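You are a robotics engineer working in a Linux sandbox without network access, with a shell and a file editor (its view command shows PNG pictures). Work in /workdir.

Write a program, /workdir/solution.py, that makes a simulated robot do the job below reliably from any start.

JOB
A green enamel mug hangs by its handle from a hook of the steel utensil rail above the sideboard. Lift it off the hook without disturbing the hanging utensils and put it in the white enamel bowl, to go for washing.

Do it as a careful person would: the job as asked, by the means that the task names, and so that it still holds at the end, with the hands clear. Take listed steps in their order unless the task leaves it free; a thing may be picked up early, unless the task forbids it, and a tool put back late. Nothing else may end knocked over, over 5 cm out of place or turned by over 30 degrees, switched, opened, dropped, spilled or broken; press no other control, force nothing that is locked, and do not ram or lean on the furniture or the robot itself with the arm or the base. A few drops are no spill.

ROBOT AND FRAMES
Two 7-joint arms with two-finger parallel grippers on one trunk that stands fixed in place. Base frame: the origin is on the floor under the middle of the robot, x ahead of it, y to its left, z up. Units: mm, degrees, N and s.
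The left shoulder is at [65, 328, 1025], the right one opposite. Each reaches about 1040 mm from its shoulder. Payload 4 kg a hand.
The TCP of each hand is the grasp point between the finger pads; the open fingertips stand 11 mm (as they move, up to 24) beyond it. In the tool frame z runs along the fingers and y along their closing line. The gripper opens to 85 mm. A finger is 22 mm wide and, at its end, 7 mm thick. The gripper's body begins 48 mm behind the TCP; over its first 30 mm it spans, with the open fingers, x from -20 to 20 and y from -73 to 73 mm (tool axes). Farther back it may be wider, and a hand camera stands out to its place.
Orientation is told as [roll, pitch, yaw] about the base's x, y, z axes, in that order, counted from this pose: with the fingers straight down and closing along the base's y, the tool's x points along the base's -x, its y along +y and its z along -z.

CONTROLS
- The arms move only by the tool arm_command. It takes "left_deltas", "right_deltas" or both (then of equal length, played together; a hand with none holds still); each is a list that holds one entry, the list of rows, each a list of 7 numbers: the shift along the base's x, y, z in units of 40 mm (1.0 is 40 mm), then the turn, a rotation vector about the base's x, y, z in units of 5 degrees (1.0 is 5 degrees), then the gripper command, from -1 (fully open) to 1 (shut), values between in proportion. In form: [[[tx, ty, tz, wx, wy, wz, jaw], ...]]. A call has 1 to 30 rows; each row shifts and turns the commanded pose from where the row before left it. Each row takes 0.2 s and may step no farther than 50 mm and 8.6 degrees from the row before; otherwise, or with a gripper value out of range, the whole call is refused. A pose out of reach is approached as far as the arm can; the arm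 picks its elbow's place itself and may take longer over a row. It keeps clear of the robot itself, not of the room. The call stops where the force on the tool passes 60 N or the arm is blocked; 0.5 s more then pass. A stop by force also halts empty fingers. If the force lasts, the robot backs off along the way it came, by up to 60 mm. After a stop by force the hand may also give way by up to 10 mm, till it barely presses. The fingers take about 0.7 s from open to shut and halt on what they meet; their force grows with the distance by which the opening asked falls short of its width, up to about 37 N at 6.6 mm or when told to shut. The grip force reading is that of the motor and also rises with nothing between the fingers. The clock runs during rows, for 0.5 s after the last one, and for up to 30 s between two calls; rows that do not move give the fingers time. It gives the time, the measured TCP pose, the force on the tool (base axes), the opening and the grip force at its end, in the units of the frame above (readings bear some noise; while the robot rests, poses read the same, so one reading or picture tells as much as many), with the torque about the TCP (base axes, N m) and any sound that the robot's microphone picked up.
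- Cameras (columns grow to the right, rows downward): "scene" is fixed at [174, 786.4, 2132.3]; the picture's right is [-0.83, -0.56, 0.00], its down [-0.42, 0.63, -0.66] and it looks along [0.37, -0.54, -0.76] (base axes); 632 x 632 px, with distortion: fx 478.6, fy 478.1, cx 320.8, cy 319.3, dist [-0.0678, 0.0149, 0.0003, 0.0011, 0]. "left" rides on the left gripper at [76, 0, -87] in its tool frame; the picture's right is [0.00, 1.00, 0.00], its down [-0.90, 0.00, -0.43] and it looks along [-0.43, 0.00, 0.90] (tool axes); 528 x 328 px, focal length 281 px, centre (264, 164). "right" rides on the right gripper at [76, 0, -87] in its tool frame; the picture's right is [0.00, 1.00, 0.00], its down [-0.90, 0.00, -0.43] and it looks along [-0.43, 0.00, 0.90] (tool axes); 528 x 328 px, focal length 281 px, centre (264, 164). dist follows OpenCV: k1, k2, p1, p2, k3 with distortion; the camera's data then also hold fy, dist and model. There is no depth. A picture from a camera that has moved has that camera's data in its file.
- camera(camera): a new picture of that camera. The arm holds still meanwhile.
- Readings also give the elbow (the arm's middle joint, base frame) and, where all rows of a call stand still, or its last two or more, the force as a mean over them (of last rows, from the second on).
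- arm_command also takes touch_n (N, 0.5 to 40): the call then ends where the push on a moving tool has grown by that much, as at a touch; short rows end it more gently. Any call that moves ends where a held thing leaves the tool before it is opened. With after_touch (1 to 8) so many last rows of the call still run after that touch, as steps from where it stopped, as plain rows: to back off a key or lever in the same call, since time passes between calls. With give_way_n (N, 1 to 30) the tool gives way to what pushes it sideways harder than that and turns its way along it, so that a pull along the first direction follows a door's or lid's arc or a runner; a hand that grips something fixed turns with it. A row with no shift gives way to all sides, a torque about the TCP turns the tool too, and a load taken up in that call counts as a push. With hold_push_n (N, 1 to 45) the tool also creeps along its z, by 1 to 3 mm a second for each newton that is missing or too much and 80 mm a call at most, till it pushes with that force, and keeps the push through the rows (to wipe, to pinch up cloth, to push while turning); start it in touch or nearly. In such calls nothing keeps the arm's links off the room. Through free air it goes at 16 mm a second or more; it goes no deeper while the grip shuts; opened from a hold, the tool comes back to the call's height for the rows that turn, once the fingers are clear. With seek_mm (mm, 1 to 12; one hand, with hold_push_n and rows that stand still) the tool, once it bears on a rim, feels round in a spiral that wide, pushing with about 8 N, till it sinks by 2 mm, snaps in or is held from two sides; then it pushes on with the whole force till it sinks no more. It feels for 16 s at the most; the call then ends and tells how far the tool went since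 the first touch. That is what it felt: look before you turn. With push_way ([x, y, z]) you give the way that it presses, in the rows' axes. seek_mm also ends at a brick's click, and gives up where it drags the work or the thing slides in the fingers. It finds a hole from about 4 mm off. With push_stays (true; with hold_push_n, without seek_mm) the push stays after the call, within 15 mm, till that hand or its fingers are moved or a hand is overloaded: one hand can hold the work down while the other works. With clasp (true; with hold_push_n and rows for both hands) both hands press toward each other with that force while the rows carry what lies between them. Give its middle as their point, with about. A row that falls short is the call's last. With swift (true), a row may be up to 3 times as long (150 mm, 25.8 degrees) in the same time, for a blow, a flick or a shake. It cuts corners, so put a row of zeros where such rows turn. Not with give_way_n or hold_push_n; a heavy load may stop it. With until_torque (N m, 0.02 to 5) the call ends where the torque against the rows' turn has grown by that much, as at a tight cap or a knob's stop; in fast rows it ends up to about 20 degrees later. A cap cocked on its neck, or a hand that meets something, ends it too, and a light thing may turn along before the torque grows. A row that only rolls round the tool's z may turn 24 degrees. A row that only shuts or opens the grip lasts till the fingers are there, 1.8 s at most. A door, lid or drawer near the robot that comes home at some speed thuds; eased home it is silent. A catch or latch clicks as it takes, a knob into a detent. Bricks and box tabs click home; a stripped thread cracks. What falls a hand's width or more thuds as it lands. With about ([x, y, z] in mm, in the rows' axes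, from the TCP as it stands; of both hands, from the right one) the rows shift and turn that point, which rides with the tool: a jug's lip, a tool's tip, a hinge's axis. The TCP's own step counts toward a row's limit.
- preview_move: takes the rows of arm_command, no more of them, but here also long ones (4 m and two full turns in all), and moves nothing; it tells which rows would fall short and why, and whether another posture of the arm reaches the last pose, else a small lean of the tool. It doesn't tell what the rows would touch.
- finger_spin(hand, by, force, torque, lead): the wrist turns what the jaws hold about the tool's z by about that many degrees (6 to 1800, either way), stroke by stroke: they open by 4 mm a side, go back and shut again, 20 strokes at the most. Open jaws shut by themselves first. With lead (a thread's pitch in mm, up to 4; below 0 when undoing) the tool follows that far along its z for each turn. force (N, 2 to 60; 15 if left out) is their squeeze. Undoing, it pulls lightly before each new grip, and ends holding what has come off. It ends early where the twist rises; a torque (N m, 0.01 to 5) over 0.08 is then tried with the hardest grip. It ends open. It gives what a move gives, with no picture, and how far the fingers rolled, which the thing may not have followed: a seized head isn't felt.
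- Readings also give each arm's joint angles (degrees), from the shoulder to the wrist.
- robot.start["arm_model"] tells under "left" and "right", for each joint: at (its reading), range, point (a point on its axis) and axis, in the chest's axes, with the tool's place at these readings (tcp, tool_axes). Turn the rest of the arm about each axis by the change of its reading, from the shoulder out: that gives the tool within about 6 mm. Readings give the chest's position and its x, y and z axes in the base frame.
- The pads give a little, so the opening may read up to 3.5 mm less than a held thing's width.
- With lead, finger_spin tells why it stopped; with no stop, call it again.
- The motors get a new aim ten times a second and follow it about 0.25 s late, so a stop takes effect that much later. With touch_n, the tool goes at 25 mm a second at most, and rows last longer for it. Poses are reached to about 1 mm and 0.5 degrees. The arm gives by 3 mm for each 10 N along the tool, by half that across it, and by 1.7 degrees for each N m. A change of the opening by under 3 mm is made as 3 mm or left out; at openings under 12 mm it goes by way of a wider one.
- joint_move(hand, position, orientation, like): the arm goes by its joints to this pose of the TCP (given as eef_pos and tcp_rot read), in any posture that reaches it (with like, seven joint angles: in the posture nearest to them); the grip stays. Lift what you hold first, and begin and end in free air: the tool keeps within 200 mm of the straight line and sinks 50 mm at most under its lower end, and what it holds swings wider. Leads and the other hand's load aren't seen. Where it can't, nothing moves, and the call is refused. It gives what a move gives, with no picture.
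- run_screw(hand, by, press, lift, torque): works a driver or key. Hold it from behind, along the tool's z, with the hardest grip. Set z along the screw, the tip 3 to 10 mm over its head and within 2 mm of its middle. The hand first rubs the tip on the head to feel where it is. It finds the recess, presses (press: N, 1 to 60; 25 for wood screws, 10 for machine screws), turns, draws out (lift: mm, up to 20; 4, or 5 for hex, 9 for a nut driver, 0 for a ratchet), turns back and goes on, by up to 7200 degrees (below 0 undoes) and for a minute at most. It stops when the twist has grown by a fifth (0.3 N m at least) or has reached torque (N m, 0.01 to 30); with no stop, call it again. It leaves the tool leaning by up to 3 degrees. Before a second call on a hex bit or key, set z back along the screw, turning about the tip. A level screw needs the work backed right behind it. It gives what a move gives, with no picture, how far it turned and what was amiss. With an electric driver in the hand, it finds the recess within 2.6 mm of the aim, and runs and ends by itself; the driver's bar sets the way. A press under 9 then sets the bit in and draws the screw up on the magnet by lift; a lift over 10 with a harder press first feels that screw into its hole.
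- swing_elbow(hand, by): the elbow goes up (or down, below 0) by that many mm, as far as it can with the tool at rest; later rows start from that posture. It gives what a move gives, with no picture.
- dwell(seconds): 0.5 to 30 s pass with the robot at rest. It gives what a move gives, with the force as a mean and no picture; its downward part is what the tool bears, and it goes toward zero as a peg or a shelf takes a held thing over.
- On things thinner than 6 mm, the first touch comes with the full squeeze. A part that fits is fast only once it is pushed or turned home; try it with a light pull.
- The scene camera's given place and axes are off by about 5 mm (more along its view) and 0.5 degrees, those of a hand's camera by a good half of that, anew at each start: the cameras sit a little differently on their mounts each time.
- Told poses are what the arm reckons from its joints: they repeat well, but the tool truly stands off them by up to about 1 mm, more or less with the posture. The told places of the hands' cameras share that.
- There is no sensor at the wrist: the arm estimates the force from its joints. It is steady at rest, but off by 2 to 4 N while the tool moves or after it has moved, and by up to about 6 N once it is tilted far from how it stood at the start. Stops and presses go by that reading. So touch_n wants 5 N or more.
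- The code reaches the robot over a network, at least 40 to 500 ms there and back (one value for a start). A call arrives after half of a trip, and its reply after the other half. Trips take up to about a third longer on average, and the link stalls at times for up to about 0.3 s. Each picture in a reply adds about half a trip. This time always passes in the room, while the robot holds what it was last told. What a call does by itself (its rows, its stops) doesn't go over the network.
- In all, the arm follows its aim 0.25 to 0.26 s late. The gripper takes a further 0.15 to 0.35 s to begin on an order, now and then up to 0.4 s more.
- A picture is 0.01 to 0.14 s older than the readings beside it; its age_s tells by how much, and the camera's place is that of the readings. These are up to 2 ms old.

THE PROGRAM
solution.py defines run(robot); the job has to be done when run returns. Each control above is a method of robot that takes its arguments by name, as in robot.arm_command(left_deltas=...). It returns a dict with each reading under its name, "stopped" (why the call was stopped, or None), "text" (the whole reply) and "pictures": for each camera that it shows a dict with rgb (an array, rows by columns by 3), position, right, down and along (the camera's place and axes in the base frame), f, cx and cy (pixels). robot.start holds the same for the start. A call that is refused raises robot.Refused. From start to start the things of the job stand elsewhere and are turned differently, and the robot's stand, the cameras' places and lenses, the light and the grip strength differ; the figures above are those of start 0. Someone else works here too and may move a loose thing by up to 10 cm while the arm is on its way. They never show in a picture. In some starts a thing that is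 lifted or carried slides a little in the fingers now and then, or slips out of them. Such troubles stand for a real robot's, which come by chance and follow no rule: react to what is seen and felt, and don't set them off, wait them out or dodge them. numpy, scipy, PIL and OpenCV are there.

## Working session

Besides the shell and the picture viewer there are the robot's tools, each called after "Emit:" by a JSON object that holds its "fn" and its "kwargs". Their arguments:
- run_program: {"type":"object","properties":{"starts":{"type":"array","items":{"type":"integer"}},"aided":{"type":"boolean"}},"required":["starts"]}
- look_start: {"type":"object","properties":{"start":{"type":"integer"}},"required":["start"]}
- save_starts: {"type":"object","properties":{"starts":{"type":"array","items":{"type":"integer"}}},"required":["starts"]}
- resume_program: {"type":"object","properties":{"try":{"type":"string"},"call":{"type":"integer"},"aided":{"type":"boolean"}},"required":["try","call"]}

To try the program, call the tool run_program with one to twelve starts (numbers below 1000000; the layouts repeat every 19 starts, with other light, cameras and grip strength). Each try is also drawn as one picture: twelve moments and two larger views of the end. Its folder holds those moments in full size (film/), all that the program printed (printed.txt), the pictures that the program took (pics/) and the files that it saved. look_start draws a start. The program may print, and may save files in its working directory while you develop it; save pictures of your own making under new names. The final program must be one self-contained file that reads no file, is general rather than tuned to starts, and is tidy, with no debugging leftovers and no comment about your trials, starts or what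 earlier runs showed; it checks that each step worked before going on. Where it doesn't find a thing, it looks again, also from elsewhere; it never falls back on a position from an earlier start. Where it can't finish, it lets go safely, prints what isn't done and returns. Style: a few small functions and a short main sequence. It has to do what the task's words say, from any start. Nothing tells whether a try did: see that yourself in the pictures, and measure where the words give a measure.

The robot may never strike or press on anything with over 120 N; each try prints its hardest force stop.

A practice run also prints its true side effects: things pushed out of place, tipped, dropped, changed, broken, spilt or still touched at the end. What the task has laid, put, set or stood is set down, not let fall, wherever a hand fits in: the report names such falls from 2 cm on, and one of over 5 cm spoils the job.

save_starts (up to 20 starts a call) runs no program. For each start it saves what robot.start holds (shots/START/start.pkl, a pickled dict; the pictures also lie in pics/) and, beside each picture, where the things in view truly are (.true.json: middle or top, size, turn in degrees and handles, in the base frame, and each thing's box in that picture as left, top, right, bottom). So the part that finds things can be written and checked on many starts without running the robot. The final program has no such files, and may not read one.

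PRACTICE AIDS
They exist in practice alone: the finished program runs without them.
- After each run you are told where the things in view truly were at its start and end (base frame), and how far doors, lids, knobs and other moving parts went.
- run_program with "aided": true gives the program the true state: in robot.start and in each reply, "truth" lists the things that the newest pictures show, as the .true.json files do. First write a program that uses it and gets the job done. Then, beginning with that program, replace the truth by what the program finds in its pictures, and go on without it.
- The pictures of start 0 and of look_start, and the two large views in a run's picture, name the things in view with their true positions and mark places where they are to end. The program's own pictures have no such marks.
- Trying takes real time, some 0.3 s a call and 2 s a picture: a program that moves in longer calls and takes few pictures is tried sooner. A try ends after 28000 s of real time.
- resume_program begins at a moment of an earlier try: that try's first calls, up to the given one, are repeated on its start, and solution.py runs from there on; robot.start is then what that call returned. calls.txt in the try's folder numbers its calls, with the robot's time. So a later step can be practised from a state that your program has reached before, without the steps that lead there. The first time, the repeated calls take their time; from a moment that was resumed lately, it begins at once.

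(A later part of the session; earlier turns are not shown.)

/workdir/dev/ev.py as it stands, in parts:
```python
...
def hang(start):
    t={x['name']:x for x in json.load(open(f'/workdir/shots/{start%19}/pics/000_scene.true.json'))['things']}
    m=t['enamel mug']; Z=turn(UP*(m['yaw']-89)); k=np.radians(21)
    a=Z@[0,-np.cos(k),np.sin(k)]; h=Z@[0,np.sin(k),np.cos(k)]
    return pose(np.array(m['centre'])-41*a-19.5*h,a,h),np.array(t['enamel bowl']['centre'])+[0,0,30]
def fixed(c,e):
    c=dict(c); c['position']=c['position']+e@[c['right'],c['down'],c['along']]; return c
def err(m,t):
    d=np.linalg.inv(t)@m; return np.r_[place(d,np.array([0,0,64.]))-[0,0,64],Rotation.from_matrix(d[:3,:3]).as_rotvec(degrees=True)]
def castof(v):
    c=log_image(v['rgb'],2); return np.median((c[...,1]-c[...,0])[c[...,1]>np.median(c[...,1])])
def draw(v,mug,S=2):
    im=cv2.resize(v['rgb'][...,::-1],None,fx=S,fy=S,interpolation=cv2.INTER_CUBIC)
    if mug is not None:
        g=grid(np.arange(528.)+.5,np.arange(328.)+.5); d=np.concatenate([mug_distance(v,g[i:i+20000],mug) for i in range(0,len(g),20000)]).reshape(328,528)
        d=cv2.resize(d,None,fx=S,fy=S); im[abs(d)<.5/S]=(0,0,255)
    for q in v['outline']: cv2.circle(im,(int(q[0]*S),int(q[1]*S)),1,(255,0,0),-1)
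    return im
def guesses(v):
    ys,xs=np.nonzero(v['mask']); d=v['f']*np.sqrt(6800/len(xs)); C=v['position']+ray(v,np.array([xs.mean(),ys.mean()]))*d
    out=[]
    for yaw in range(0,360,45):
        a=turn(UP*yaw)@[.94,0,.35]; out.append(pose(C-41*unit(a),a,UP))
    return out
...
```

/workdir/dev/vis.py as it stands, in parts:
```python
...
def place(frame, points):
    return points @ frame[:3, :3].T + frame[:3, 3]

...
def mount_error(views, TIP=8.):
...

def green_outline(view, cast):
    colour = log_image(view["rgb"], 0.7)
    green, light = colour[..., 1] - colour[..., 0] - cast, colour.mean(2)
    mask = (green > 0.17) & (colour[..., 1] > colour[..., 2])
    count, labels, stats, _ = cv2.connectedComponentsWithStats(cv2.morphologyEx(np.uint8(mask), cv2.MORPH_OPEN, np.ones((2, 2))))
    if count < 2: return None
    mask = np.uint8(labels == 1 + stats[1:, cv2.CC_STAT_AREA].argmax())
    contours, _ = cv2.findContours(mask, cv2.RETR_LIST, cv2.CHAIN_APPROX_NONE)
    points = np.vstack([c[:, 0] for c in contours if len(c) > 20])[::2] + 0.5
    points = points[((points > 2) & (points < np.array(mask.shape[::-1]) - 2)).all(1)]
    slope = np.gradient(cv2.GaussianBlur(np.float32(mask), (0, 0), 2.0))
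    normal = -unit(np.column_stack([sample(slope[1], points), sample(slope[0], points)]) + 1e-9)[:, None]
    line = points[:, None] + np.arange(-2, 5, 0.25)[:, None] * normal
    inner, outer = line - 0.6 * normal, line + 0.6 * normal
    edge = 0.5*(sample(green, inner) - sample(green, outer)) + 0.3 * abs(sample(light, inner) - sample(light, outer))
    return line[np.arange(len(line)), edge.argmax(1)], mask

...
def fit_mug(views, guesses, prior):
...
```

Emit:
{"fn": "run_program", "kwargs": {"starts": [18,3,5,9,23,29,31,49], "aided": true}}

```text
start 18: the program ran to its end; ended at 53 s after 29 calls; force stops 0; side effects: none; picture: runs/010_start18/film.png
truly, at the start (base frame, mm): enamel mug middle [709.0, -516.0, 1558.0], turned 44.0 degrees; enamel bowl middle [441.0, -302.0, 886.0], turned -53.0 degrees; rechargeable cell middle [278.0, -487.0, 871.0], turned -55.0 degrees; sprung minus contact middle [370.0, -582.0, 893.0], slid to -0.0 (shut 0.0, open 4.0); lantern charger middle [580.0, -438.0, 870.0], turned -135.0 degrees; lantern middle [643.0, -148.0, 971.0], turned -135.0 degrees; lantern switch middle [596.0, -127.0, 900.0], turned to -9.0 degrees (shut -9.0, open 9.0); cell charger middle [403.0, -615.0, 878.0], turned -135.0 degrees; hibiscus drawer middle [787.0, -324.0, 1164.0], slid to 0.0 (shut 0.0, open 117.0); mace drawer middle [787.0, -324.0, 1064.0], slid to 0.0 (shut 0.0, open 117.0); match drawer middle [387.0, -462.0, 721.0], slid to 0.0 (shut 0.0, open 281.0); cardamom drawer middle [787.0, -324.0, 1264.0], slid to 0.0 (shut 0.0, open 117.0); cell charger plug middle [571.0, -712.0, 1000.0], turned -135.0 degrees; lantern charger cord middle [694.0, -529.0, 888.0]
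truly, at the end (base frame, mm): enamel mug middle [442.0, -287.0, 900.0], turned 93.0 degrees; enamel bowl middle [441.0, -302.0, 886.0], turned -53.0 degrees; lantern middle [643.0, -148.0, 971.0], turned -135.0 degrees; lantern switch middle [596.0, -127.0, 900.0], turned to -9.0 degrees (shut -9.0, open 9.0); lantern charger middle [580.0, -438.0, 870.0], turned -135.0 degrees; mace drawer middle [787.0, -324.0, 1064.0], slid to 0.0 (shut 0.0, open 117.0); rechargeable cell middle [278.0, -487.0, 871.0], turned -55.0 degrees; hibiscus drawer middle [787.0, -324.0, 1164.0], slid to 0.0 (shut 0.0, open 117.0); cardamom drawer middle [787.0, -324.0, 1264.0], slid to 0.0 (shut 0.0, open 117.0); lantern charger cord middle [694.0, -529.0, 888.0]; cell charger middle [403.0, -615.0, 878.0], turned -135.0 degrees; match drawer middle [387.0, -462.0, 721.0], slid to 0.0 (shut 0.0, open 281.0); garlic drawer middle [882.0, -228.0, 1064.0], slid to 0.0 (shut 0.0, open 117.0); lemon grass drawer middle [882.0, -228.0, 1164.0], slid to 0.0 (shut 0.0, open 117.0); selim pod drawer middle [787.0, -324.0, 1364.0], slid to 0.0 (shut 0.0, open 117.0)
truly, parts that move: sprung minus contact slides from 0 (shut) to 4 (open) mm: -0 at the start, -0 to -0 on the way, -0 at the end; lantern switch turns from -9 (shut) to 9 (open) degrees: -9 at the start, -9 to -9 on the way, -9 at the end; hibiscus drawer slides from 0 (shut) to 117 (open) mm: 0 at the start, 0 to 0 on the way, 0 at the end; mace drawer slides from 0 (shut) to 117 (open) mm: 0 at the start, 0 to 0 on the way, 0 at the end; match drawer slides from 0 (shut) to 281 (open) mm: 0 at the start, 0 to 0 on the way, 0 at the end; cardamom drawer slides from 0 (shut) to 117 (open) mm: 0 at the start, 0 to 0 on the way, 0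 at the end; selim pod drawer slides from 0 (shut) to 117 (open) mm: 0 at the start, 0 to 0 on the way, 0 at the end; coriander drawer slides from 0 (shut) to 117 (open) mm: 0 at the start, 0 to 0 on the way, 0 at the end

start 3: the program ran to its end; ended at 50 s after 29 calls; force stops 0; side effects: none; picture: runs/010_start3/film.png
truly, at the start (base frame, mm): enamel mug middle [666.0, 287.0, 1558.0], turned 89.0 degrees; enamel bowl middle [322.0, 218.0, 886.0], turned -72.0 degrees; lantern middle [360.0, 500.0, 971.0], turned -90.0 degrees; hibiscus drawer middle [585.0, 478.0, 1164.0], slid to 0.0 (shut 0.0, open 117.0); mace drawer middle [585.0, 478.0, 1064.0], slid to 0.0 (shut 0.0, open 117.0); lantern switch middle [311.0, 482.0, 900.0], turned to -9.0 degrees (shut -9.0, open 9.0); cardamom drawer middle [585.0, 478.0, 1264.0], slid to 0.0 (shut 0.0, open 117.0); lantern charger middle [520.0, 250.0, 870.0], turned -90.0 degrees; sprung minus contact middle [474.0, 0.0, 893.0], slid to -0.0 (shut 0.0, open 4.0); selim pod drawer middle [585.0, 478.0, 1364.0], slid to 0.0 (shut 0.0, open 117.0); cell charger middle [520.0, 0.0, 878.0], turned -90.0 degrees; lemon grass drawer middle [585.0, 613.0, 1164.0], slid to 0.0 (shut 0.0, open 117.0); garlic drawer middle [585.0, 613.0, 1064.0], slid to 0.0 (shut 0.0, open 117.0); lantern charger plug middle [708.0, 270.0, 1000.0], turned -90.0 degrees; cell charger plug middle [708.0, 50.0, 1000.0], turned -90.0 degrees; star anise drawer middle [585.0, 613.0, 1264.0], slid to 0.0 (shut 0.0, open 117.0)
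truly, at the end (base frame, mm): enamel mug middle [312.0, 224.0, 900.0], turned 141.0 degrees; enamel bowl middle [322.0, 218.0, 886.0], turned -72.0 degrees; lantern switch middle [311.0, 482.0, 900.0], turned to -9.0 degrees (shut -9.0, open 9.0); lantern middle [360.0, 500.0, 971.0], turned -90.0 degrees; lantern charger middle [520.0, 250.0, 870.0], turned -90.0 degrees; rechargeable cell middle [341.0, 2.0, 871.0], turned -10.0 degrees; sprung minus contact middle [474.0, 0.0, 893.0], slid to -0.0 (shut 0.0, open 4.0); cell charger wall switch middle [707.0, -16.0, 999.0], turned to 9.0 degrees (shut -9.0, open 9.0); cell charger middle [520.0, 0.0, 878.0], turned -90.0 degrees; mace drawer middle [585.0, 478.0, 1064.0], slid to 0.0 (shut 0.0, open 117.0); hibiscus drawer middle [585.0, 478.0, 1164.0], slid to 0.0 (shut 0.0, open 117.0); cell charger plug middle [708.0, 50.0, 1000.0], turned -90.0 degrees; turner middle [660.0, -110.0, 1446.0], turned 180.0 degrees; match drawer middle [400.0, 97.0, 721.0], slid to 0.0 (shut 0.0, open 281.0); lantern charger plug middle [708.0, 270.0, 1000.0], turned -90.0 degrees; lantern charger cord middle [664.0, 267.0, 888.0]
truly, parts that move: hibiscus drawer slides from 0 (shut) to 117 (open) mm: 0 at the start, 0 to 0 on the way, 0 at the end; mace drawer slides from 0 (shut) to 117 (open) mm: 0 at the start, 0 to 0 on the way, 0 at the end; lantern switch turns from -9 (shut) to 9 (open) degrees: -9 at the start, -9 to -9 on the way, -9 at the end; cardamom drawer slides from 0 (shut) to 117 (open) mm: 0 at the start, 0 to 0 on the way, 0 at the end; sprung minus contact slides from 0 (shut) to 4 (open) mm: -0 at the start, -0 to -0 on the way, -0 at the end; selim pod drawer slides from 0 (shut) to 117 (open) mm: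 0 at the start, 0 to 0 on the way, 0 at the end; lemon grass drawer slides from 0 (shut) to 117 (open) mm: 0 at the start, 0 to 0 on the way, 0 at the end; garlic drawer slides from 0 (shut) to 117 (open) mm: 0 at the start, 0 to 0 on the way, 0 at the end

start 5: the program ran to its end; ended at 38 s after 27 calls; force stops 0; side effects: none; picture: runs/010_start5/film.png
truly, at the start (base frame, mm): enamel mug middle [666.0, 337.0, 1558.0], turned 89.0 degrees; enamel bowl middle [331.0, 222.0, 886.0], turned -77.0 degrees; hibiscus drawer middle [585.0, 528.0, 1164.0], slid to 0.0 (shut 0.0, open 117.0); lantern middle [360.0, 550.0, 971.0], turned -90.0 degrees; mace drawer middle [585.0, 528.0, 1064.0], slid to 0.0 (shut 0.0, open 117.0); lantern charger middle [520.0, 300.0, 870.0], turned -90.0 degrees; lantern switch middle [311.0, 532.0, 900.0], turned to -9.0 degrees (shut -9.0, open 9.0); cardamom drawer middle [585.0, 528.0, 1264.0], slid to 0.0 (shut 0.0, open 117.0); dispenser bottle middle [612.0, -610.0, 1114.0], turned -115.0 degrees; lantern charger plug middle [708.0, 320.0, 1000.0], turned -90.0 degrees; selim pod drawer middle [585.0, 528.0, 1364.0], slid to 0.0 (shut 0.0, open 117.0); lantern charger cord middle [664.0, 317.0, 888.0]; sprung minus contact middle [474.0, 50.0, 893.0], slid to -0.0 (shut 0.0, open 4.0); rechargeable cell middle [341.0, 52.0, 871.0], turned -10.0 degrees; lemon grass drawer middle [585.0, 663.0, 1164.0], slid to 0.0 (shut 0.0, open 117.0); garlic drawer middle [585.0, 663.0, 1064.0], slid to 0.0 (shut 0.0, open 117.0)
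truly, at the end (base frame, mm): enamel mug middle [323.0, 235.0, 900.0], turned 145.0 degrees; enamel bowl middle [331.0, 222.0, 886.0], turned -77.0 degrees; rechargeable cell middle [341.0, 52.0, 871.0], turned -10.0 degrees; lantern charger middle [520.0, 300.0, 870.0], turned -90.0 degrees; sprung minus contact middle [474.0, 50.0, 893.0], slid to -0.0 (shut 0.0, open 4.0); lantern switch middle [311.0, 532.0, 900.0], turned to -9.0 degrees (shut -9.0, open 9.0); lantern middle [360.0, 550.0, 971.0], turned -90.0 degrees; dispenser bottle middle [612.0, -610.0, 1114.0], turned -115.0 degrees; cell charger middle [520.0, 50.0, 878.0], turned -90.0 degrees; match drawer middle [400.0, 147.0, 721.0], slid to 0.0 (shut 0.0, open 281.0); mace drawer middle [585.0, 528.0, 1064.0], slid to 0.0 (shut 0.0, open 117.0); hibiscus drawer middle [585.0, 528.0, 1164.0], slid to 0.0 (shut 0.0, open 117.0); lantern charger cord middle [664.0, 317.0, 888.0]; cell charger plug middle [708.0, 100.0, 1000.0], turned -90.0 degrees; cardamom drawer middle [585.0, 528.0, 1264.0], slid to 0.0 (shut 0.0, open 117.0); cell charger cord middle [664.0, 89.0, 888.0]
truly, parts that move: hibiscus drawer slides from 0 (shut) to 117 (open) mm: 0 at the start, 0 to 0 on the way, 0 at the end; mace drawer slides from 0 (shut) to 117 (open) mm: 0 at the start, 0 to 0 on the way, 0 at the end; lantern switch turns from -9 (shut) to 9 (open) degrees: -9 at the start, -9 to -9 on the way, -9 at the end; cardamom drawer slides from 0 (shut) to 117 (open) mm: 0 at the start, 0 to 0 on the way, 0 at the end; selim pod drawer slides from 0 (shut) to 117 (open) mm: 0 at the start, 0 to 0 on the way, 0 at the end; sprung minus contact slides from 0 (shut) to 4 (open) mm: -0 at the start, -0 to -0 on the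 way, -0 at the end; lemon grass drawer slides from 0 (shut) to 117 (open) mm: 0 at the start, 0 to 0 on the way, 0 at the end; garlic drawer slides from 0 (shut) to 117 (open) mm: 0 at the start, 0 to 0 on the way, 0 at the end

start 9: the program ran to its end; ended at 42 s after 27 calls; force stops 0; side effects: none; picture: runs/010_start9/film.png
truly, at the start (base frame, mm): enamel mug middle [666.0, -363.0, 1558.0], turned 89.0 degrees; enamel bowl middle [336.0, -308.0, 886.0], turned 172.0 degrees; sesame drawer middle [585.0, 368.0, 1164.0], slid to 0.0 (shut 0.0, open 117.0); tamarind drawer middle [585.0, 368.0, 1064.0], slid to 0.0 (shut 0.0, open 117.0); basil drawer middle [585.0, 232.0, 1164.0], slid to 0.0 (shut 0.0, open 117.0); vanilla drawer middle [585.0, 232.0, 1064.0], slid to 0.0 (shut 0.0, open 117.0); locust bean drawer middle [585.0, 368.0, 1264.0], slid to 0.0 (shut 0.0, open 117.0); lantern middle [360.0, -150.0, 971.0], turned -90.0 degrees; hibiscus drawer middle [585.0, -173.0, 1164.0], slid to 0.0 (shut 0.0, open 117.0); dried shrimp drawer middle [585.0, 232.0, 1264.0], slid to 0.0 (shut 0.0, open 117.0); mustard seed drawer middle [585.0, 503.0, 1164.0], slid to 0.0 (shut 0.0, open 117.0); mace drawer middle [585.0, -173.0, 1064.0], slid to 0.0 (shut 0.0, open 117.0); moringa drawer middle [585.0, 503.0, 1064.0], slid to 0.0 (shut 0.0, open 117.0); lantern switch middle [311.0, -168.0, 900.0], turned to -9.0 degrees (shut -9.0, open 9.0); cardamom drawer middle [585.0, -173.0, 1264.0], slid to 0.0 (shut 0.0, open 117.0); melon seed drawer middle [585.0, 503.0, 1264.0], slid to 0.0 (shut 0.0, open 117.0)
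truly, at the end (base frame, mm): enamel mug middle [326.0, -298.0, 900.0], turned 137.0 degrees; enamel bowl middle [336.0, -308.0, 886.0], turned 172.0 degrees; lantern middle [360.0, -150.0, 971.0], turned -90.0 degrees; lantern switch middle [311.0, -168.0, 900.0], turned to -9.0 degrees (shut -9.0, open 9.0); sesame drawer middle [585.0, 368.0, 1164.0], slid to 0.0 (shut 0.0, open 117.0); tamarind drawer middle [585.0, 368.0, 1064.0], slid to 0.0 (shut 0.0, open 117.0); basil drawer middle [585.0, 232.0, 1164.0], slid to 0.0 (shut 0.0, open 117.0); vanilla drawer middle [585.0, 232.0, 1064.0], slid to 0.0 (shut 0.0, open 117.0); locust bean drawer middle [585.0, 368.0, 1264.0], slid to 0.0 (shut 0.0, open 117.0); dried shrimp drawer middle [585.0, 232.0, 1264.0], slid to 0.0 (shut 0.0, open 117.0); mustard seed drawer middle [585.0, 503.0, 1164.0], slid to 0.0 (shut 0.0, open 117.0); moringa drawer middle [585.0, 503.0, 1064.0], slid to 0.0 (shut 0.0, open 117.0); mace drawer middle [585.0, -173.0, 1064.0], slid to 0.0 (shut 0.0, open 117.0); hibiscus drawer middle [585.0, -173.0, 1164.0], slid to 0.0 (shut 0.0, open 117.0); melon seed drawer middle [585.0, 503.0, 1264.0], slid to 0.0 (shut 0.0, open 117.0); lantern charger middle [520.0, -400.0, 870.0], turned -90.0 degrees
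truly, parts that move: sesame drawer slides from 0 (shut) to 117 (open) mm: 0 at the start, 0 to 0 on the way, 0 at the end; tamarind drawer slides from 0 (shut) to 117 (open) mm: 0 at the start, 0 to 0 on the way, 0 at the end; basil drawer slides from 0 (shut) to 117 (open) mm: 0 at the start, 0 to 0 on the way, 0 at the end; vanilla drawer slides from 0 (shut) to 117 (open) mm: 0 at the start, 0 to 0 on the way, 0 at the end; locust bean drawer slides from 0 (shut) to 117 (open) mm: 0 at the start, 0 to 0 on the way, 0 at the end; hibiscus drawer slides from 0 (shut) to 117 (open) mm: 0 at the start, 0 to 0 on the way, 0 at the end; dried shrimp drawer slides from 0 (shut) to 117 (open) mm: 0 at the start, 0 to 0 on the way, 0 at the end; mustard seed drawer slides from 0 (shut) to 117 (open) mm: 0 at the start, 0 to 0 on the way, 0 at the end

start 23: the program ran to its end; ended at 55 s after 29 calls; force stops 0; side effects: none; picture: runs/010_start23/film.png
truly, at the start (base frame, mm): enamel mug middle [716.0, 337.0, 1558.0], turned 89.0 degrees; enamel bowl middle [388.0, 327.0, 886.0], turned 166.0 degrees; lantern middle [410.0, 550.0, 971.0], turned -90.0 degrees; lantern switch middle [361.0, 532.0, 900.0], turned to -9.0 degrees (shut -9.0, open 9.0); hibiscus drawer middle [635.0, 528.0, 1164.0], slid to 0.0 (shut 0.0, open 117.0); mace drawer middle [635.0, 528.0, 1064.0], slid to 0.0 (shut 0.0, open 117.0); lantern charger middle [570.0, 300.0, 870.0], turned -90.0 degrees; cardamom drawer middle [635.0, 528.0, 1264.0], slid to 0.0 (shut 0.0, open 117.0); sprung minus contact middle [524.0, 50.0, 893.0], slid to -0.0 (shut 0.0, open 4.0); rechargeable cell middle [391.0, 52.0, 871.0], turned -10.0 degrees; cell charger middle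 [570.0, 50.0, 878.0], turned -90.0 degrees; lantern charger plug middle [758.0, 320.0, 1000.0], turned -90.0 degrees; selim pod drawer middle [635.0, 528.0, 1364.0], slid to 0.0 (shut 0.0, open 117.0); lantern charger wall switch middle [757.0, 254.0, 999.0], turned to 9.0 degrees (shut -9.0, open 9.0); lantern charger cord middle [714.0, 317.0, 888.0]; lemon grass drawer middle [635.0, 663.0, 1164.0], slid to 0.0 (shut 0.0, open 117.0)
truly, at the end (base frame, mm): enamel mug middle [380.0, 339.0, 900.0], turned 141.0 degrees; enamel bowl middle [387.0, 328.0, 886.0], turned 166.0 degrees; lantern middle [410.0, 550.0, 971.0], turned -90.0 degrees; lantern switch middle [361.0, 532.0, 900.0], turned to -9.0 degrees (shut -9.0, open 9.0); lantern charger middle [570.0, 300.0, 870.0], turned -90.0 degrees; mace drawer middle [635.0, 528.0, 1064.0], slid to 0.0 (shut 0.0, open 117.0); hibiscus drawer middle [635.0, 528.0, 1164.0], slid to 0.0 (shut 0.0, open 117.0); cardamom drawer middle [635.0, 528.0, 1264.0], slid to 0.0 (shut 0.0, open 117.0); sprung minus contact middle [524.0, 50.0, 893.0], slid to -0.0 (shut 0.0, open 4.0); rechargeable cell middle [391.0, 52.0, 871.0], turned -10.0 degrees; lantern charger plug middle [758.0, 320.0, 1000.0], turned -90.0 degrees; lantern charger cord middle [714.0, 317.0, 888.0]; cell charger middle [570.0, 50.0, 878.0], turned -90.0 degrees; cell charger wall switch middle [757.0, 34.0, 999.0], turned to 9.0 degrees (shut -9.0, open 9.0); garlic drawer middle [635.0, 663.0, 1064.0], slid to 0.0 (shut 0.0, open 117.0); lantern charger wall switch middle [757.0, 254.0, 999.0], turned to 9.0 degrees (shut -9.0, open 9.0)
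truly, parts that move: lantern switch turns from -9 (shut) to 9 (open) degrees: -9 at the start, -9 to -9 on the way, -9 at the end; hibiscus drawer slides from 0 (shut) to 117 (open) mm: 0 at the start, 0 to 0 on the way, 0 at the end; mace drawer slides from 0 (shut) to 117 (open) mm: 0 at the start, 0 to 0 on the way, 0 at the end; cardamom drawer slides from 0 (shut) to 117 (open) mm: 0 at the start, 0 to 0 on the way, 0 at the end; sprung minus contact slides from 0 (shut) to 4 (open) mm: -0 at the start, -0 to -0 on the way, -0 at the end; selim pod drawer slides from 0 (shut) to 117 (open) mm: 0 at the start, 0 to 0 on the way, 0 at the end; lantern charger wall switch turns from -9 (shut) to 9 (open) degrees: 9 at the start, 9 to 9 on the way, 9 at the end; lemon grass drawer slides from 0 (shut) to 117 (open) mm: 0 at the start, 0 to 0 on the way, 0 at the end

start 29: the program ran to its end; ended at 45 s after 27 calls; force stops 0; side effects: none; picture: runs/010_start29/film.png
truly, at the start (base frame, mm): enamel mug middle [666.0, 337.0, 1558.0], turned 89.0 degrees; enamel bowl middle [316.0, 304.0, 886.0], turned 170.0 degrees; hibiscus drawer middle [585.0, 528.0, 1164.0], slid to 0.0 (shut 0.0, open 117.0); lantern middle [360.0, 550.0, 971.0], turned -90.0 degrees; mace drawer middle [585.0, 528.0, 1064.0], slid to 0.0 (shut 0.0, open 117.0); lantern charger middle [520.0, 300.0, 870.0], turned -90.0 degrees; lantern switch middle [311.0, 532.0, 900.0], turned to -9.0 degrees (shut -9.0, open 9.0); cardamom drawer middle [585.0, 528.0, 1264.0], slid to 0.0 (shut 0.0, open 117.0); dispenser bottle middle [612.0, -610.0, 1114.0], turned -115.0 degrees; lantern charger plug middle [708.0, 320.0, 1000.0], turned -90.0 degrees; lantern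 charger wall switch middle [707.0, 254.0, 999.0], turned to 9.0 degrees (shut -9.0, open 9.0); selim pod drawer middle [585.0, 528.0, 1364.0], slid to 0.0 (shut 0.0, open 117.0); lantern charger cord middle [664.0, 317.0, 888.0]; sprung minus contact middle [474.0, 50.0, 893.0], slid to -0.0 (shut 0.0, open 4.0); rechargeable cell middle [341.0, 52.0, 871.0], turned -10.0 degrees; lemon grass drawer middle [585.0, 663.0, 1164.0], slid to 0.0 (shut 0.0, open 117.0)
truly, at the end (base frame, mm): enamel mug middle [304.0, 304.0, 900.0], turned 143.0 degrees; enamel bowl middle [316.0, 304.0, 886.0], turned 170.0 degrees; lantern middle [360.0, 550.0, 971.0], turned -90.0 degrees; lantern charger middle [520.0, 300.0, 870.0], turned -90.0 degrees; mace drawer middle [585.0, 528.0, 1064.0], slid to 0.0 (shut 0.0, open 117.0); dispenser bottle middle [612.0, -610.0, 1114.0], turned -115.0 degrees; rechargeable cell middle [341.0, 52.0, 871.0], turned -10.0 degrees; hibiscus drawer middle [585.0, 528.0, 1164.0], slid to 0.0 (shut 0.0, open 117.0); cardamom drawer middle [585.0, 528.0, 1264.0], slid to 0.0 (shut 0.0, open 117.0); lantern charger plug middle [708.0, 320.0, 1000.0], turned -90.0 degrees; lantern charger cord middle [664.0, 317.0, 888.0]; match drawer middle [400.0, 147.0, 721.0], slid to 0.0 (shut 0.0, open 281.0); cell charger middle [520.0, 50.0, 878.0], turned -90.0 degrees; lantern charger wall switch middle [707.0, 254.0, 999.0], turned to 9.0 degrees (shut -9.0, open 9.0); garlic drawer middle [585.0, 663.0, 1064.0], slid to 0.0 (shut 0.0, open 117.0); lemon grass drawer middle [585.0, 663.0, 1164.0], slid to 0.0 (shut 0.0, open 117.0)
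truly, parts that move: hibiscus drawer slides from 0 (shut) to 117 (open) mm: 0 at the start, 0 to 0 on the way, 0 at the end; mace drawer slides from 0 (shut) to 117 (open) mm: 0 at the start, 0 to 0 on the way, 0 at the end; lantern switch turns from -9 (shut) to 9 (open) degrees: -9 at the start, -9 to -9 on the way, -9 at the end; cardamom drawer slides from 0 (shut) to 117 (open) mm: 0 at the start, 0 to 0 on the way, 0 at the end; lantern charger wall switch turns from -9 (shut) to 9 (open) degrees: 9 at the start, 9 to 9 on the way, 9 at the end; selim pod drawer slides from 0 (shut) to 117 (open) mm: 0 at the start, 0 to 0 on the way, 0 at the end; sprung minus contact slides from 0 (shut) to 4 (open) mm: -0 at the start, -0 to -0 on the way, -0 at the end; lemon grass drawer slides from 0 (shut) to 117 (open) mm: 0 at the start, 0 to 0 on the way, 0 at the end

start 31: the program ran to its end; ended at 42 s after 27 calls; force stops 0; side effects: none; picture: runs/010_start31/film.png
truly, at the start (base frame, mm): enamel mug middle [716.0, -313.0, 1558.0], turned 89.0 degrees; enamel bowl middle [359.0, -311.0, 886.0], turned -87.0 degrees; basil drawer middle [635.0, 283.0, 1164.0], slid to 0.0 (shut 0.0, open 117.0); vanilla drawer middle [635.0, 283.0, 1064.0], slid to 0.0 (shut 0.0, open 117.0); sesame drawer middle [635.0, 418.0, 1164.0], slid to 0.0 (shut 0.0, open 117.0); tamarind drawer middle [635.0, 418.0, 1064.0], slid to 0.0 (shut 0.0, open 117.0); dried shrimp drawer middle [635.0, 283.0, 1264.0], slid to 0.0 (shut 0.0, open 117.0); locust bean drawer middle [635.0, 418.0, 1264.0], slid to 0.0 (shut 0.0, open 117.0); lantern middle [410.0, -100.0, 971.0], turned -90.0 degrees; lantern switch middle [361.0, -118.0, 900.0], turned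 to -9.0 degrees (shut -9.0, open 9.0); mint drawer middle [635.0, 148.0, 1164.0], slid to 0.0 (shut 0.0, open 117.0); allspice drawer middle [635.0, 148.0, 1064.0], slid to 0.0 (shut 0.0, open 117.0); lantern charger middle [570.0, -350.0, 870.0], turned -90.0 degrees; hibiscus drawer middle [635.0, -122.0, 1164.0], slid to 0.0 (shut 0.0, open 117.0); mustard seed drawer middle [635.0, 553.0, 1164.0], slid to 0.0 (shut 0.0, open 117.0); mace drawer middle [635.0, -122.0, 1064.0], slid to 0.0 (shut 0.0, open 117.0)
truly, at the end (base frame, mm): enamel mug middle [350.0, -307.0, 900.0], turned 141.0 degrees; enamel bowl middle [359.0, -311.0, 886.0], turned -87.0 degrees; lantern middle [410.0, -100.0, 971.0], turned -90.0 degrees; lantern switch middle [361.0, -118.0, 900.0], turned to -9.0 degrees (shut -9.0, open 9.0); basil drawer middle [635.0, 283.0, 1164.0], slid to 0.0 (shut 0.0, open 117.0); vanilla drawer middle [635.0, 283.0, 1064.0], slid to 0.0 (shut 0.0, open 117.0); sesame drawer middle [635.0, 418.0, 1164.0], slid to 0.0 (shut 0.0, open 117.0); tamarind drawer middle [635.0, 418.0, 1064.0], slid to 0.0 (shut 0.0, open 117.0); dried shrimp drawer middle [635.0, 283.0, 1264.0], slid to 0.0 (shut 0.0, open 117.0); locust bean drawer middle [635.0, 418.0, 1264.0], slid to 0.0 (shut 0.0, open 117.0); lantern charger middle [570.0, -350.0, 870.0], turned -90.0 degrees; mint drawer middle [635.0, 148.0, 1164.0], slid to 0.0 (shut 0.0, open 117.0); mace drawer middle [635.0, -122.0, 1064.0], slid to 0.0 (shut 0.0, open 117.0); allspice drawer middle [635.0, 148.0, 1064.0], slid to 0.0 (shut 0.0, open 117.0); hibiscus drawer middle [635.0, -122.0, 1164.0], slid to 0.0 (shut 0.0, open 117.0); mustard seed drawer middle [635.0, 553.0, 1164.0], slid to 0.0 (shut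 0.0, open 117.0)
truly, parts that move: basil drawer slides from 0 (shut) to 117 (open) mm: 0 at the start, 0 to 0 on the way, 0 at the end; vanilla drawer slides from 0 (shut) to 117 (open) mm: 0 at the start, 0 to 0 on the way, 0 at the end; sesame drawer slides from 0 (shut) to 117 (open) mm: 0 at the start, 0 to 0 on the way, 0 at the end; tamarind drawer slides from 0 (shut) to 117 (open) mm: 0 at the start, 0 to 0 on the way, 0 at the end; dried shrimp drawer slides from 0 (shut) to 117 (open) mm: 0 at the start, 0 to 0 on the way, 0 at the end; locust bean drawer slides from 0 (shut) to 117 (open) mm: 0 at the start, 0 to 0 on the way, 0 at the end; lantern switch turns from -9 (shut) to 9 (open) degrees: -9 at the start, -9 to -9 on the way, -9 at the end; mint drawer slides from 0 (shut) to 117 (open) mm: 0 at the start, 0 to 0 on the way, 0 at the end

start 49: the program ran to its end; ended at 63 s after 29 calls; force stops 0; side effects: none; picture: runs/010_start49/film.png
truly, at the start (base frame, mm): enamel mug middle [716.0, 337.0, 1558.0], turned 89.0 degrees; enamel bowl middle [368.0, 254.0, 886.0], turned 7.0 degrees; lantern middle [410.0, 550.0, 971.0], turned -90.0 degrees; lantern switch middle [361.0, 532.0, 900.0], turned to -9.0 degrees (shut -9.0, open 9.0); hibiscus drawer middle [635.0, 528.0, 1164.0], slid to 0.0 (shut 0.0, open 117.0); mace drawer middle [635.0, 528.0, 1064.0], slid to 0.0 (shut 0.0, open 117.0); lantern charger middle [570.0, 300.0, 870.0], turned -90.0 degrees; cardamom drawer middle [635.0, 528.0, 1264.0], slid to 0.0 (shut 0.0, open 117.0); sprung minus contact middle [524.0, 50.0, 893.0], slid to -0.0 (shut 0.0, open 4.0); rechargeable cell middle [391.0, 52.0, 871.0], turned -10.0 degrees; cell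 charger middle [570.0, 50.0, 878.0], turned -90.0 degrees; lantern charger plug middle [758.0, 320.0, 1000.0], turned -90.0 degrees; cell charger wall switch middle [757.0, 34.0, 999.0], turned to 9.0 degrees (shut -9.0, open 9.0); selim pod drawer middle [635.0, 528.0, 1364.0], slid to 0.0 (shut 0.0, open 117.0); lantern charger wall switch middle [757.0, 254.0, 999.0], turned to 9.0 degrees (shut -9.0, open 9.0); lantern charger cord middle [714.0, 317.0, 888.0]
truly, at the end (base frame, mm): enamel mug middle [358.0, 264.0, 900.0], turned 139.0 degrees; enamel bowl middle [367.0, 255.0, 886.0], turned 7.0 degrees; lantern charger middle [570.0, 300.0, 870.0], turned -90.0 degrees; lantern switch middle [361.0, 532.0, 900.0], turned to -9.0 degrees (shut -9.0, open 9.0); lantern middle [410.0, 550.0, 971.0], turned -90.0 degrees; rechargeable cell middle [391.0, 52.0, 871.0], turned -10.0 degrees; sprung minus contact middle [524.0, 50.0, 893.0], slid to -0.0 (shut 0.0, open 4.0); mace drawer middle [635.0, 528.0, 1064.0], slid to 0.0 (shut 0.0, open 117.0); hibiscus drawer middle [635.0, 528.0, 1164.0], slid to 0.0 (shut 0.0, open 117.0); cell charger middle [570.0, 50.0, 878.0], turned -90.0 degrees; match drawer middle [450.0, 147.0, 721.0], slid to 0.0 (shut 0.0, open 281.0); cell charger wall switch middle [757.0, 34.0, 999.0], turned to 9.0 degrees (shut -9.0, open 9.0); lantern charger plug middle [758.0, 320.0, 1000.0], turned -90.0 degrees; lantern charger cord middle [714.0, 317.0, 888.0]; lantern charger wall switch middle [757.0, 254.0, 999.0], turned to 9.0 degrees (shut -9.0, open 9.0); cardamom drawer middle [635.0, 528.0, 1264.0], slid to 0.0 (shut 0.0, open 117.0)
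truly, parts that move: lantern switch turns from -9 (shut) to 9 (open) degrees: -9 at the start, -9 to -9 on the way, -9 at the end; hibiscus drawer slides from 0 (shut) to 117 (open) mm: 0 at the start, 0 to 0 on the way, 0 at the end; mace drawer slides from 0 (shut) to 117 (open) mm: 0 at the start, 0 to 0 on the way, 0 at the end; cardamom drawer slides from 0 (shut) to 117 (open) mm: 0 at the start, 0 to 0 on the way, 0 at the end; sprung minus contact slides from 0 (shut) to 4 (open) mm: -0 at the start, -0 to -0 on the way, -0 at the end; cell charger wall switch turns from -9 (shut) to 9 (open) degrees: 9 at the start, 9 to 9 on the way, 9 at the end; selim pod drawer slides from 0 (shut) to 117 (open) mm: 0 at the start, 0 to 0 on the way, 0 at the end; lantern charger wall switch turns from -9 (shut) to 9 (open) degrees: 9 at the start, 9 to 9 on the way, 9 at the end
```

```bash
cd /workdir/dev; cat > t5.py <<'E'
from ev import *
for f in sorted(glob.glob('../runs/010*/log.pkl')):
    L=pickle.load(open(f,'rb')); o=[]
    for v in L:
        if v['tag'] in('grip','unhook','out','side','low','near'):
            t=v['truth']; t=t['things'] if isinstance(t,dict) else t; m=[x for x in t if x['name']=='enamel mug'][0]
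            o.append('%s%s w%.1f'%(v['tag'][0],np.round((m['centre']-v['tcp'])@v['R']).astype(int),v['width'])+(' tilt%d'%m['tilt'] if v['tag'] in('low','near') else ''))
    print(f[12:19],*o)
E
python t5.py; cd ..; cut -c1-100 runs/010_start29/trace.txt | sed 's/ M(.*//'; for s in 18 3 5 9 23 29 31 49; do grep -E '^(side|unhook|l2|l3)' runs/010_start$s/trace.txt | sed 's/ F\[.*//; s/ t[0-9]* q//' | tr '\n' ' '; echo; done
```

```text
start18 g[10 14 26] w78.4 u[10 14 27] w78.4 o[10 14 27] w78.4 s[11 15 26] w78.4 l[10 15 27] w78.4 tilt1 n[10 14 27] w78.4 tilt1
start23 g[11 14 26] w78.4 u[11 15 27] w77.5 o[12 15 27] w77.5 s[11 14 29] w77.2 l[11 15 28] w77.2 tilt3 n[10 14 29] w77.2 tilt3
start29 g[11 14 26] w78.0 u[13 15 25] w77.6 o[13 15 25] w77.6 s[17 15 20] w77.1 l[18 14 20] w77.1 tilt7 n[18 14 20] w77.1 tilt8
start3/ g[11 14 27] w78.4 u[11 14 26] w78.4 o[12 15 27] w78.4 s[11 14 25] w78.4 l[14 15 22] w77.3 tilt1 n[14 15 23] w77.3 tilt1
start31 g[12 14 26] w78.5 u[11 14 25] w78.5 o[12 14 25] w77.8 s[14 14 24] w77.0 l[14 14 22] w77.0 tilt1 n[14 15 22] w77.0 tilt1
start49 g[11 14 27] w78.0 u[10 14 26] w78.0 o[11 14 26] w78.0 s[12 13 28] w78.0 l[13 14 28] w78.0 tilt2 n[12 14 27] w78.0 tilt2
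start5/ g[11 14 26] w78.5 u[12 14 26] w78.5 o[11 14 26] w78.5 s[ 9 15 28] w77.1 l[11 14 31] w77.5 tilt4 n[11 14 31] w77.5 tilt4
start9/ g[11 13 24] w78.4 u[11 13 24] w78.4 o[11 13 25] w78.4 s[10 14 25] w78.4 l[10 14 24] w78.4 tilt0 n[10 14 24] w78.4 tilt1
roll t0 q[ -66   32 -108   90   31  100  140] F[0. 0. 0.] w85.3  
l1 t4 q[ -85   17 -162  126  108  100   98] F[ 6.1 -1.7 -3.2] w85.3 err 1.4 0.1 
l2 t6 q[ -88  -11 -144   84   89   97  108] F[ 4.9 -1.6 -2.3] w85.3 err 0.8 0.3 
l3 t9 q[-112  -17 -138   56   73   74  135] F[ 4.5 -1.9 -1.9] w85.3 err 1.2 0.2 
pre t11 q[-118  -30 -132   62   86   71  136] F[ 5.6 -0.6 -2.7] w85.3 err 0.4 0.3 
in t16 q[-129  -30 -133   56   83   62  139] F[ 4.7 -2.1 -2.9] w85.3  
grip t18 q[-129  -30 -132   56   83   62  139] F[ 4.4 -1.8 -2.5] w78.0  
unhook t22 q[-121  -21 -135   57   81   67  158] F[ 6.5 -1.8 -3.8] w77.6 err 0.6 0.2 
out t24 q[-101   -9 -134   78   95   81  148] F[ 4.9 -2.7 -2.4] w77.6 err 0.6 0.2 
side t28 q[-108  -16 -140   79   10   87   94] F[ 0.3 -0.5 -1.7] w77.1 err 1.0 0.1 
low t31 q[-101  -30 -131  111   25   79   50] F[ 1.1 -1.8 -3.1] w77.1 err 0.4 0.3 
near t35 q[-104  -39 -134  116   20   68   48] F[ 1.6 -2.6 -1.1] w77.1 err 1.0 0.2 
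touch t38 q[-104  -40 -134  116   20   66   47] F[ 1.  -2.4 -0.1] w77.1  stopped in row 7 (left hand
open t39 q[-104  -40 -134  116   20   66   47] F[ 0.8 -2.4 -0.2] w85.3  
back t40 q[-100  -38 -135  104   17   81   48] F[ 2.  -2.  -1.8] w85.3 err 1.2 0.1 
top t44 q[-104   36 -114  110    9   77   79] F[ 0.2 -0.4 -2.5] w85.3 err 0.8 0.4 
l2[-22 -27 -60 103  78  46 109] l3[ -8  -7 -37  79  59  32 145] unhook[-18   5 -58  75  99  43 149] side[ -5  -8 -40 101   9  71 135] 
l2[ -85   -8 -145   88   93   95  108] l3[-114  -23 -140   47   70   79  138] unhook[-122  -25 -139   50   79   72  161] side[-108  -26 -142   65    4   93   91] 
l2[ -87  -11 -143   84   89   97  109] l3[-112  -17 -138   56   73   74  134] unhook[-122  -21 -137   56   81   68  158] side[-110  -27 -142   64    4   94   93] 
l2[ 71   6   3  89  96 104 108] l3[ 54  19   8  51  88  89 134] unhook[ 48  21  14  52  95  82 159] side[44 11  4 83 19 87 88] 
l2[ -88  -10 -145   83   88   96  110] l3[-122  -23 -139   47   66   70  139] unhook[-131  -27 -137   47   74   64  162] side[-122  -21 -143   72    6   86  104] 
l2[ -88  -11 -144   84   89   97  108] l3[-112  -17 -138   56   73   74  135] unhook[-121  -21 -135   57   81   67  158] side[-108  -16 -140   79   10   87   94] 
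l2[ 70   8   4  84  92 105 111] l3[ 46  19  11  50  83  79 135] unhook[ 39  24  16  49  91  73 160] side[42 14  4 79 19 87 90] 
l2[ -88  -10 -146   83   88   96  111] l3[-122  -23 -139   48   66   70  138] unhook[-132  -27 -138   47   74   64  162] side[-117  -26 -147   65    6   91   96] 
```

```bash
cd /workdir/dev; python - <<'E'
s=open('vis.py').read()
s=s.replace("def green_outline(view, cast):","def green_outline(view, cast, TH=.09):").replace("green > 0.17","green > TH")
open('vis.py','w').write(s)
E
cat > t6.py <<'E'
from ev import *
import vis
level=lambda m:[200*m[2,1],max(0,-m[2,0])*100,max(0,-m[2,2])*100]
TH=float(sys.argv[1]); ims=[]; E=[]
for f in sorted(glob.glob('../runs/009*/log.pkl')+glob.glob('../runs/010*/log.pkl')):
    L=pickle.load(open(f,'rb')); T,B=hang(int(f.split('start')[1].split('/')[0])); V=L[:4]
    e=mount_error(V); cast=castof(V[0]); o=[f[12:19],e,'%.2f'%cast]
    V=[fixed(v,e) for v in V]
    for v in V: v['outline'],v['mask']=green_outline(v,cast,TH)
    m,q=fit_mug(V[:1],guesses(V[0]),level); o+=['1: %.0f %.0f %.2f'%(np.linalg.norm(err(m,T)[:3]),np.linalg.norm(err(m,T)[3:]),q)]
    m,q=fit_mug(V[:2],guesses(V[1]),level); o+=['2: %.0f %.0f %.2f'%(np.linalg.norm(err(m,T)[:3]),np.linalg.norm(err(m,T)[3:]),q)]
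    for k in (3,4):
        m,q=fit_mug(V[:k],[m],level); d=(place(m,np.array([0,0,64.]))-place(T,np.array([0,0,64.])))@V[3]['R']; o+=[d,'%.2f'%q]
    E.append(np.r_[d,err(m,T)[3:]]); print(*o,err(m,T)[3:])
    if len(sys.argv)>2: ims.append(np.vstack([draw(v,m,1)[10:250,160:370] for v in (V[2],V[3])]))
print(np.mean(E,0),np.std(E,0))
if ims: ims.append(ims[0]*0); cv2.imwrite('v.png',cv2.resize(np.vstack([np.hstack(ims[:6]),np.hstack(ims[6:12])]),None,fx=1.25,fy=1.25))
E
python t6.py .09 1; python t6.py .07 | tail -1;  python t6.py .11 | tail -1
```

```text
start1/ [-1.6  0.4 -2.3] -0.10 1: 3 1 0.98 2: 3 1 0.86 [0.9 2.1 1. ] 0.74 [0.9 2.5 0.2] 0.76 [-0.6  0.  -0.8]
start15 [ 0.7  0.5 -3.8] -0.15 1: 45 109 0.61 2: 3 1 0.84 [ 0.4  2.5 -1.9] 0.75 [ 0.5  2.3 -1.9] 0.75 [-0.9  0.6 -0.2]
start2/ [-2.1  1.7  4.3] -0.01 1: 9 1 0.98 2: 4 1 0.84 [-1.4  3.3 -1.9] 0.73 [-1.3  2.3 -1.3] 0.61 [-0.6 -0.3  0.8]
start18 [-1.1 -1.  -0.9] -0.13 1: 7 1 0.91 2: 6 1 0.78 [ 0.3  0.5 -3.9] 0.70 [ 1.1  0.4 -2.8] 0.68 [-1.1 -0.1 -0.5]
start23 [2.9 3.2 1. ] -0.11 1: 9 1 0.92 2: 3 2 0.94 [-0.6  1.8 -1.3] 0.76 [-0.6  1.3 -0.9] 0.76 [-0.3 -0.1 -0.4]
start29 [-2.8  5.7 -4.4] -0.12 1: 6 2 0.94 2: 2 2 0.94 [ 0.7  1.2 -0.8] 0.78 [ 0.9  1.  -1.5] 0.73 [-0.6  0.1 -0.2]
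start3/ [0.2 5.1 0.5] -0.10 1: 9 1 0.92 2: 6 2 0.90 [-1.7  2.3 -4.6] 0.74 [-1.1  0.9 -3.7] 0.62 [-1.1 -0.3 -0.3]
start31 [-1.5 -0.5 -0.3] -0.12 1: 9 1 0.93 2: 3 3 0.93 [1.8 0.9 0.7] 0.83 [ 2.4  1.3 -0.5] 0.82 [ 0.2 -0.5 -0. ]
start49 [0.7 4.5 0.7] -0.15 1: 4 3 0.92 2: 1 3 0.90 [ 0.3  2.3 -0.5] 0.87 [ 0.5  1.8 -0.6] 0.78 [-0.4 -0.1 -0.1]
start5/ [-0.4 -2.7  1.3] -0.13 1: 6 2 0.92 2: 2 4 0.86 [ 0.5  1.  -0.2] 0.77 [ 1.3  1.7 -3.4] 0.75 [-0.   0.5 -0.6]
start9/ [ 1.5  0.2 -6.5] -0.13 1: 6 1 0.93 2: 3 2 0.96 [ 1.4  2.1 -2.9] 0.90 [ 1.1  1.7 -2.2] 0.87 [-1.1  0.3 -0.2]
[ 0.5  1.6 -1.7 -0.6  0.  -0.2] [1.1 0.6 1.2 0.4 0.3 0.4]
[ 0.5  1.4 -2.4 -0.6 -0.  -0. ] [1.2 0.8 1.3 0.5 0.5 0.4]
[ 0.4  1.7 -1.  -0.4  0.  -0.4] [1.1 0.6 1.2 0.4 0.3 0.3]
```

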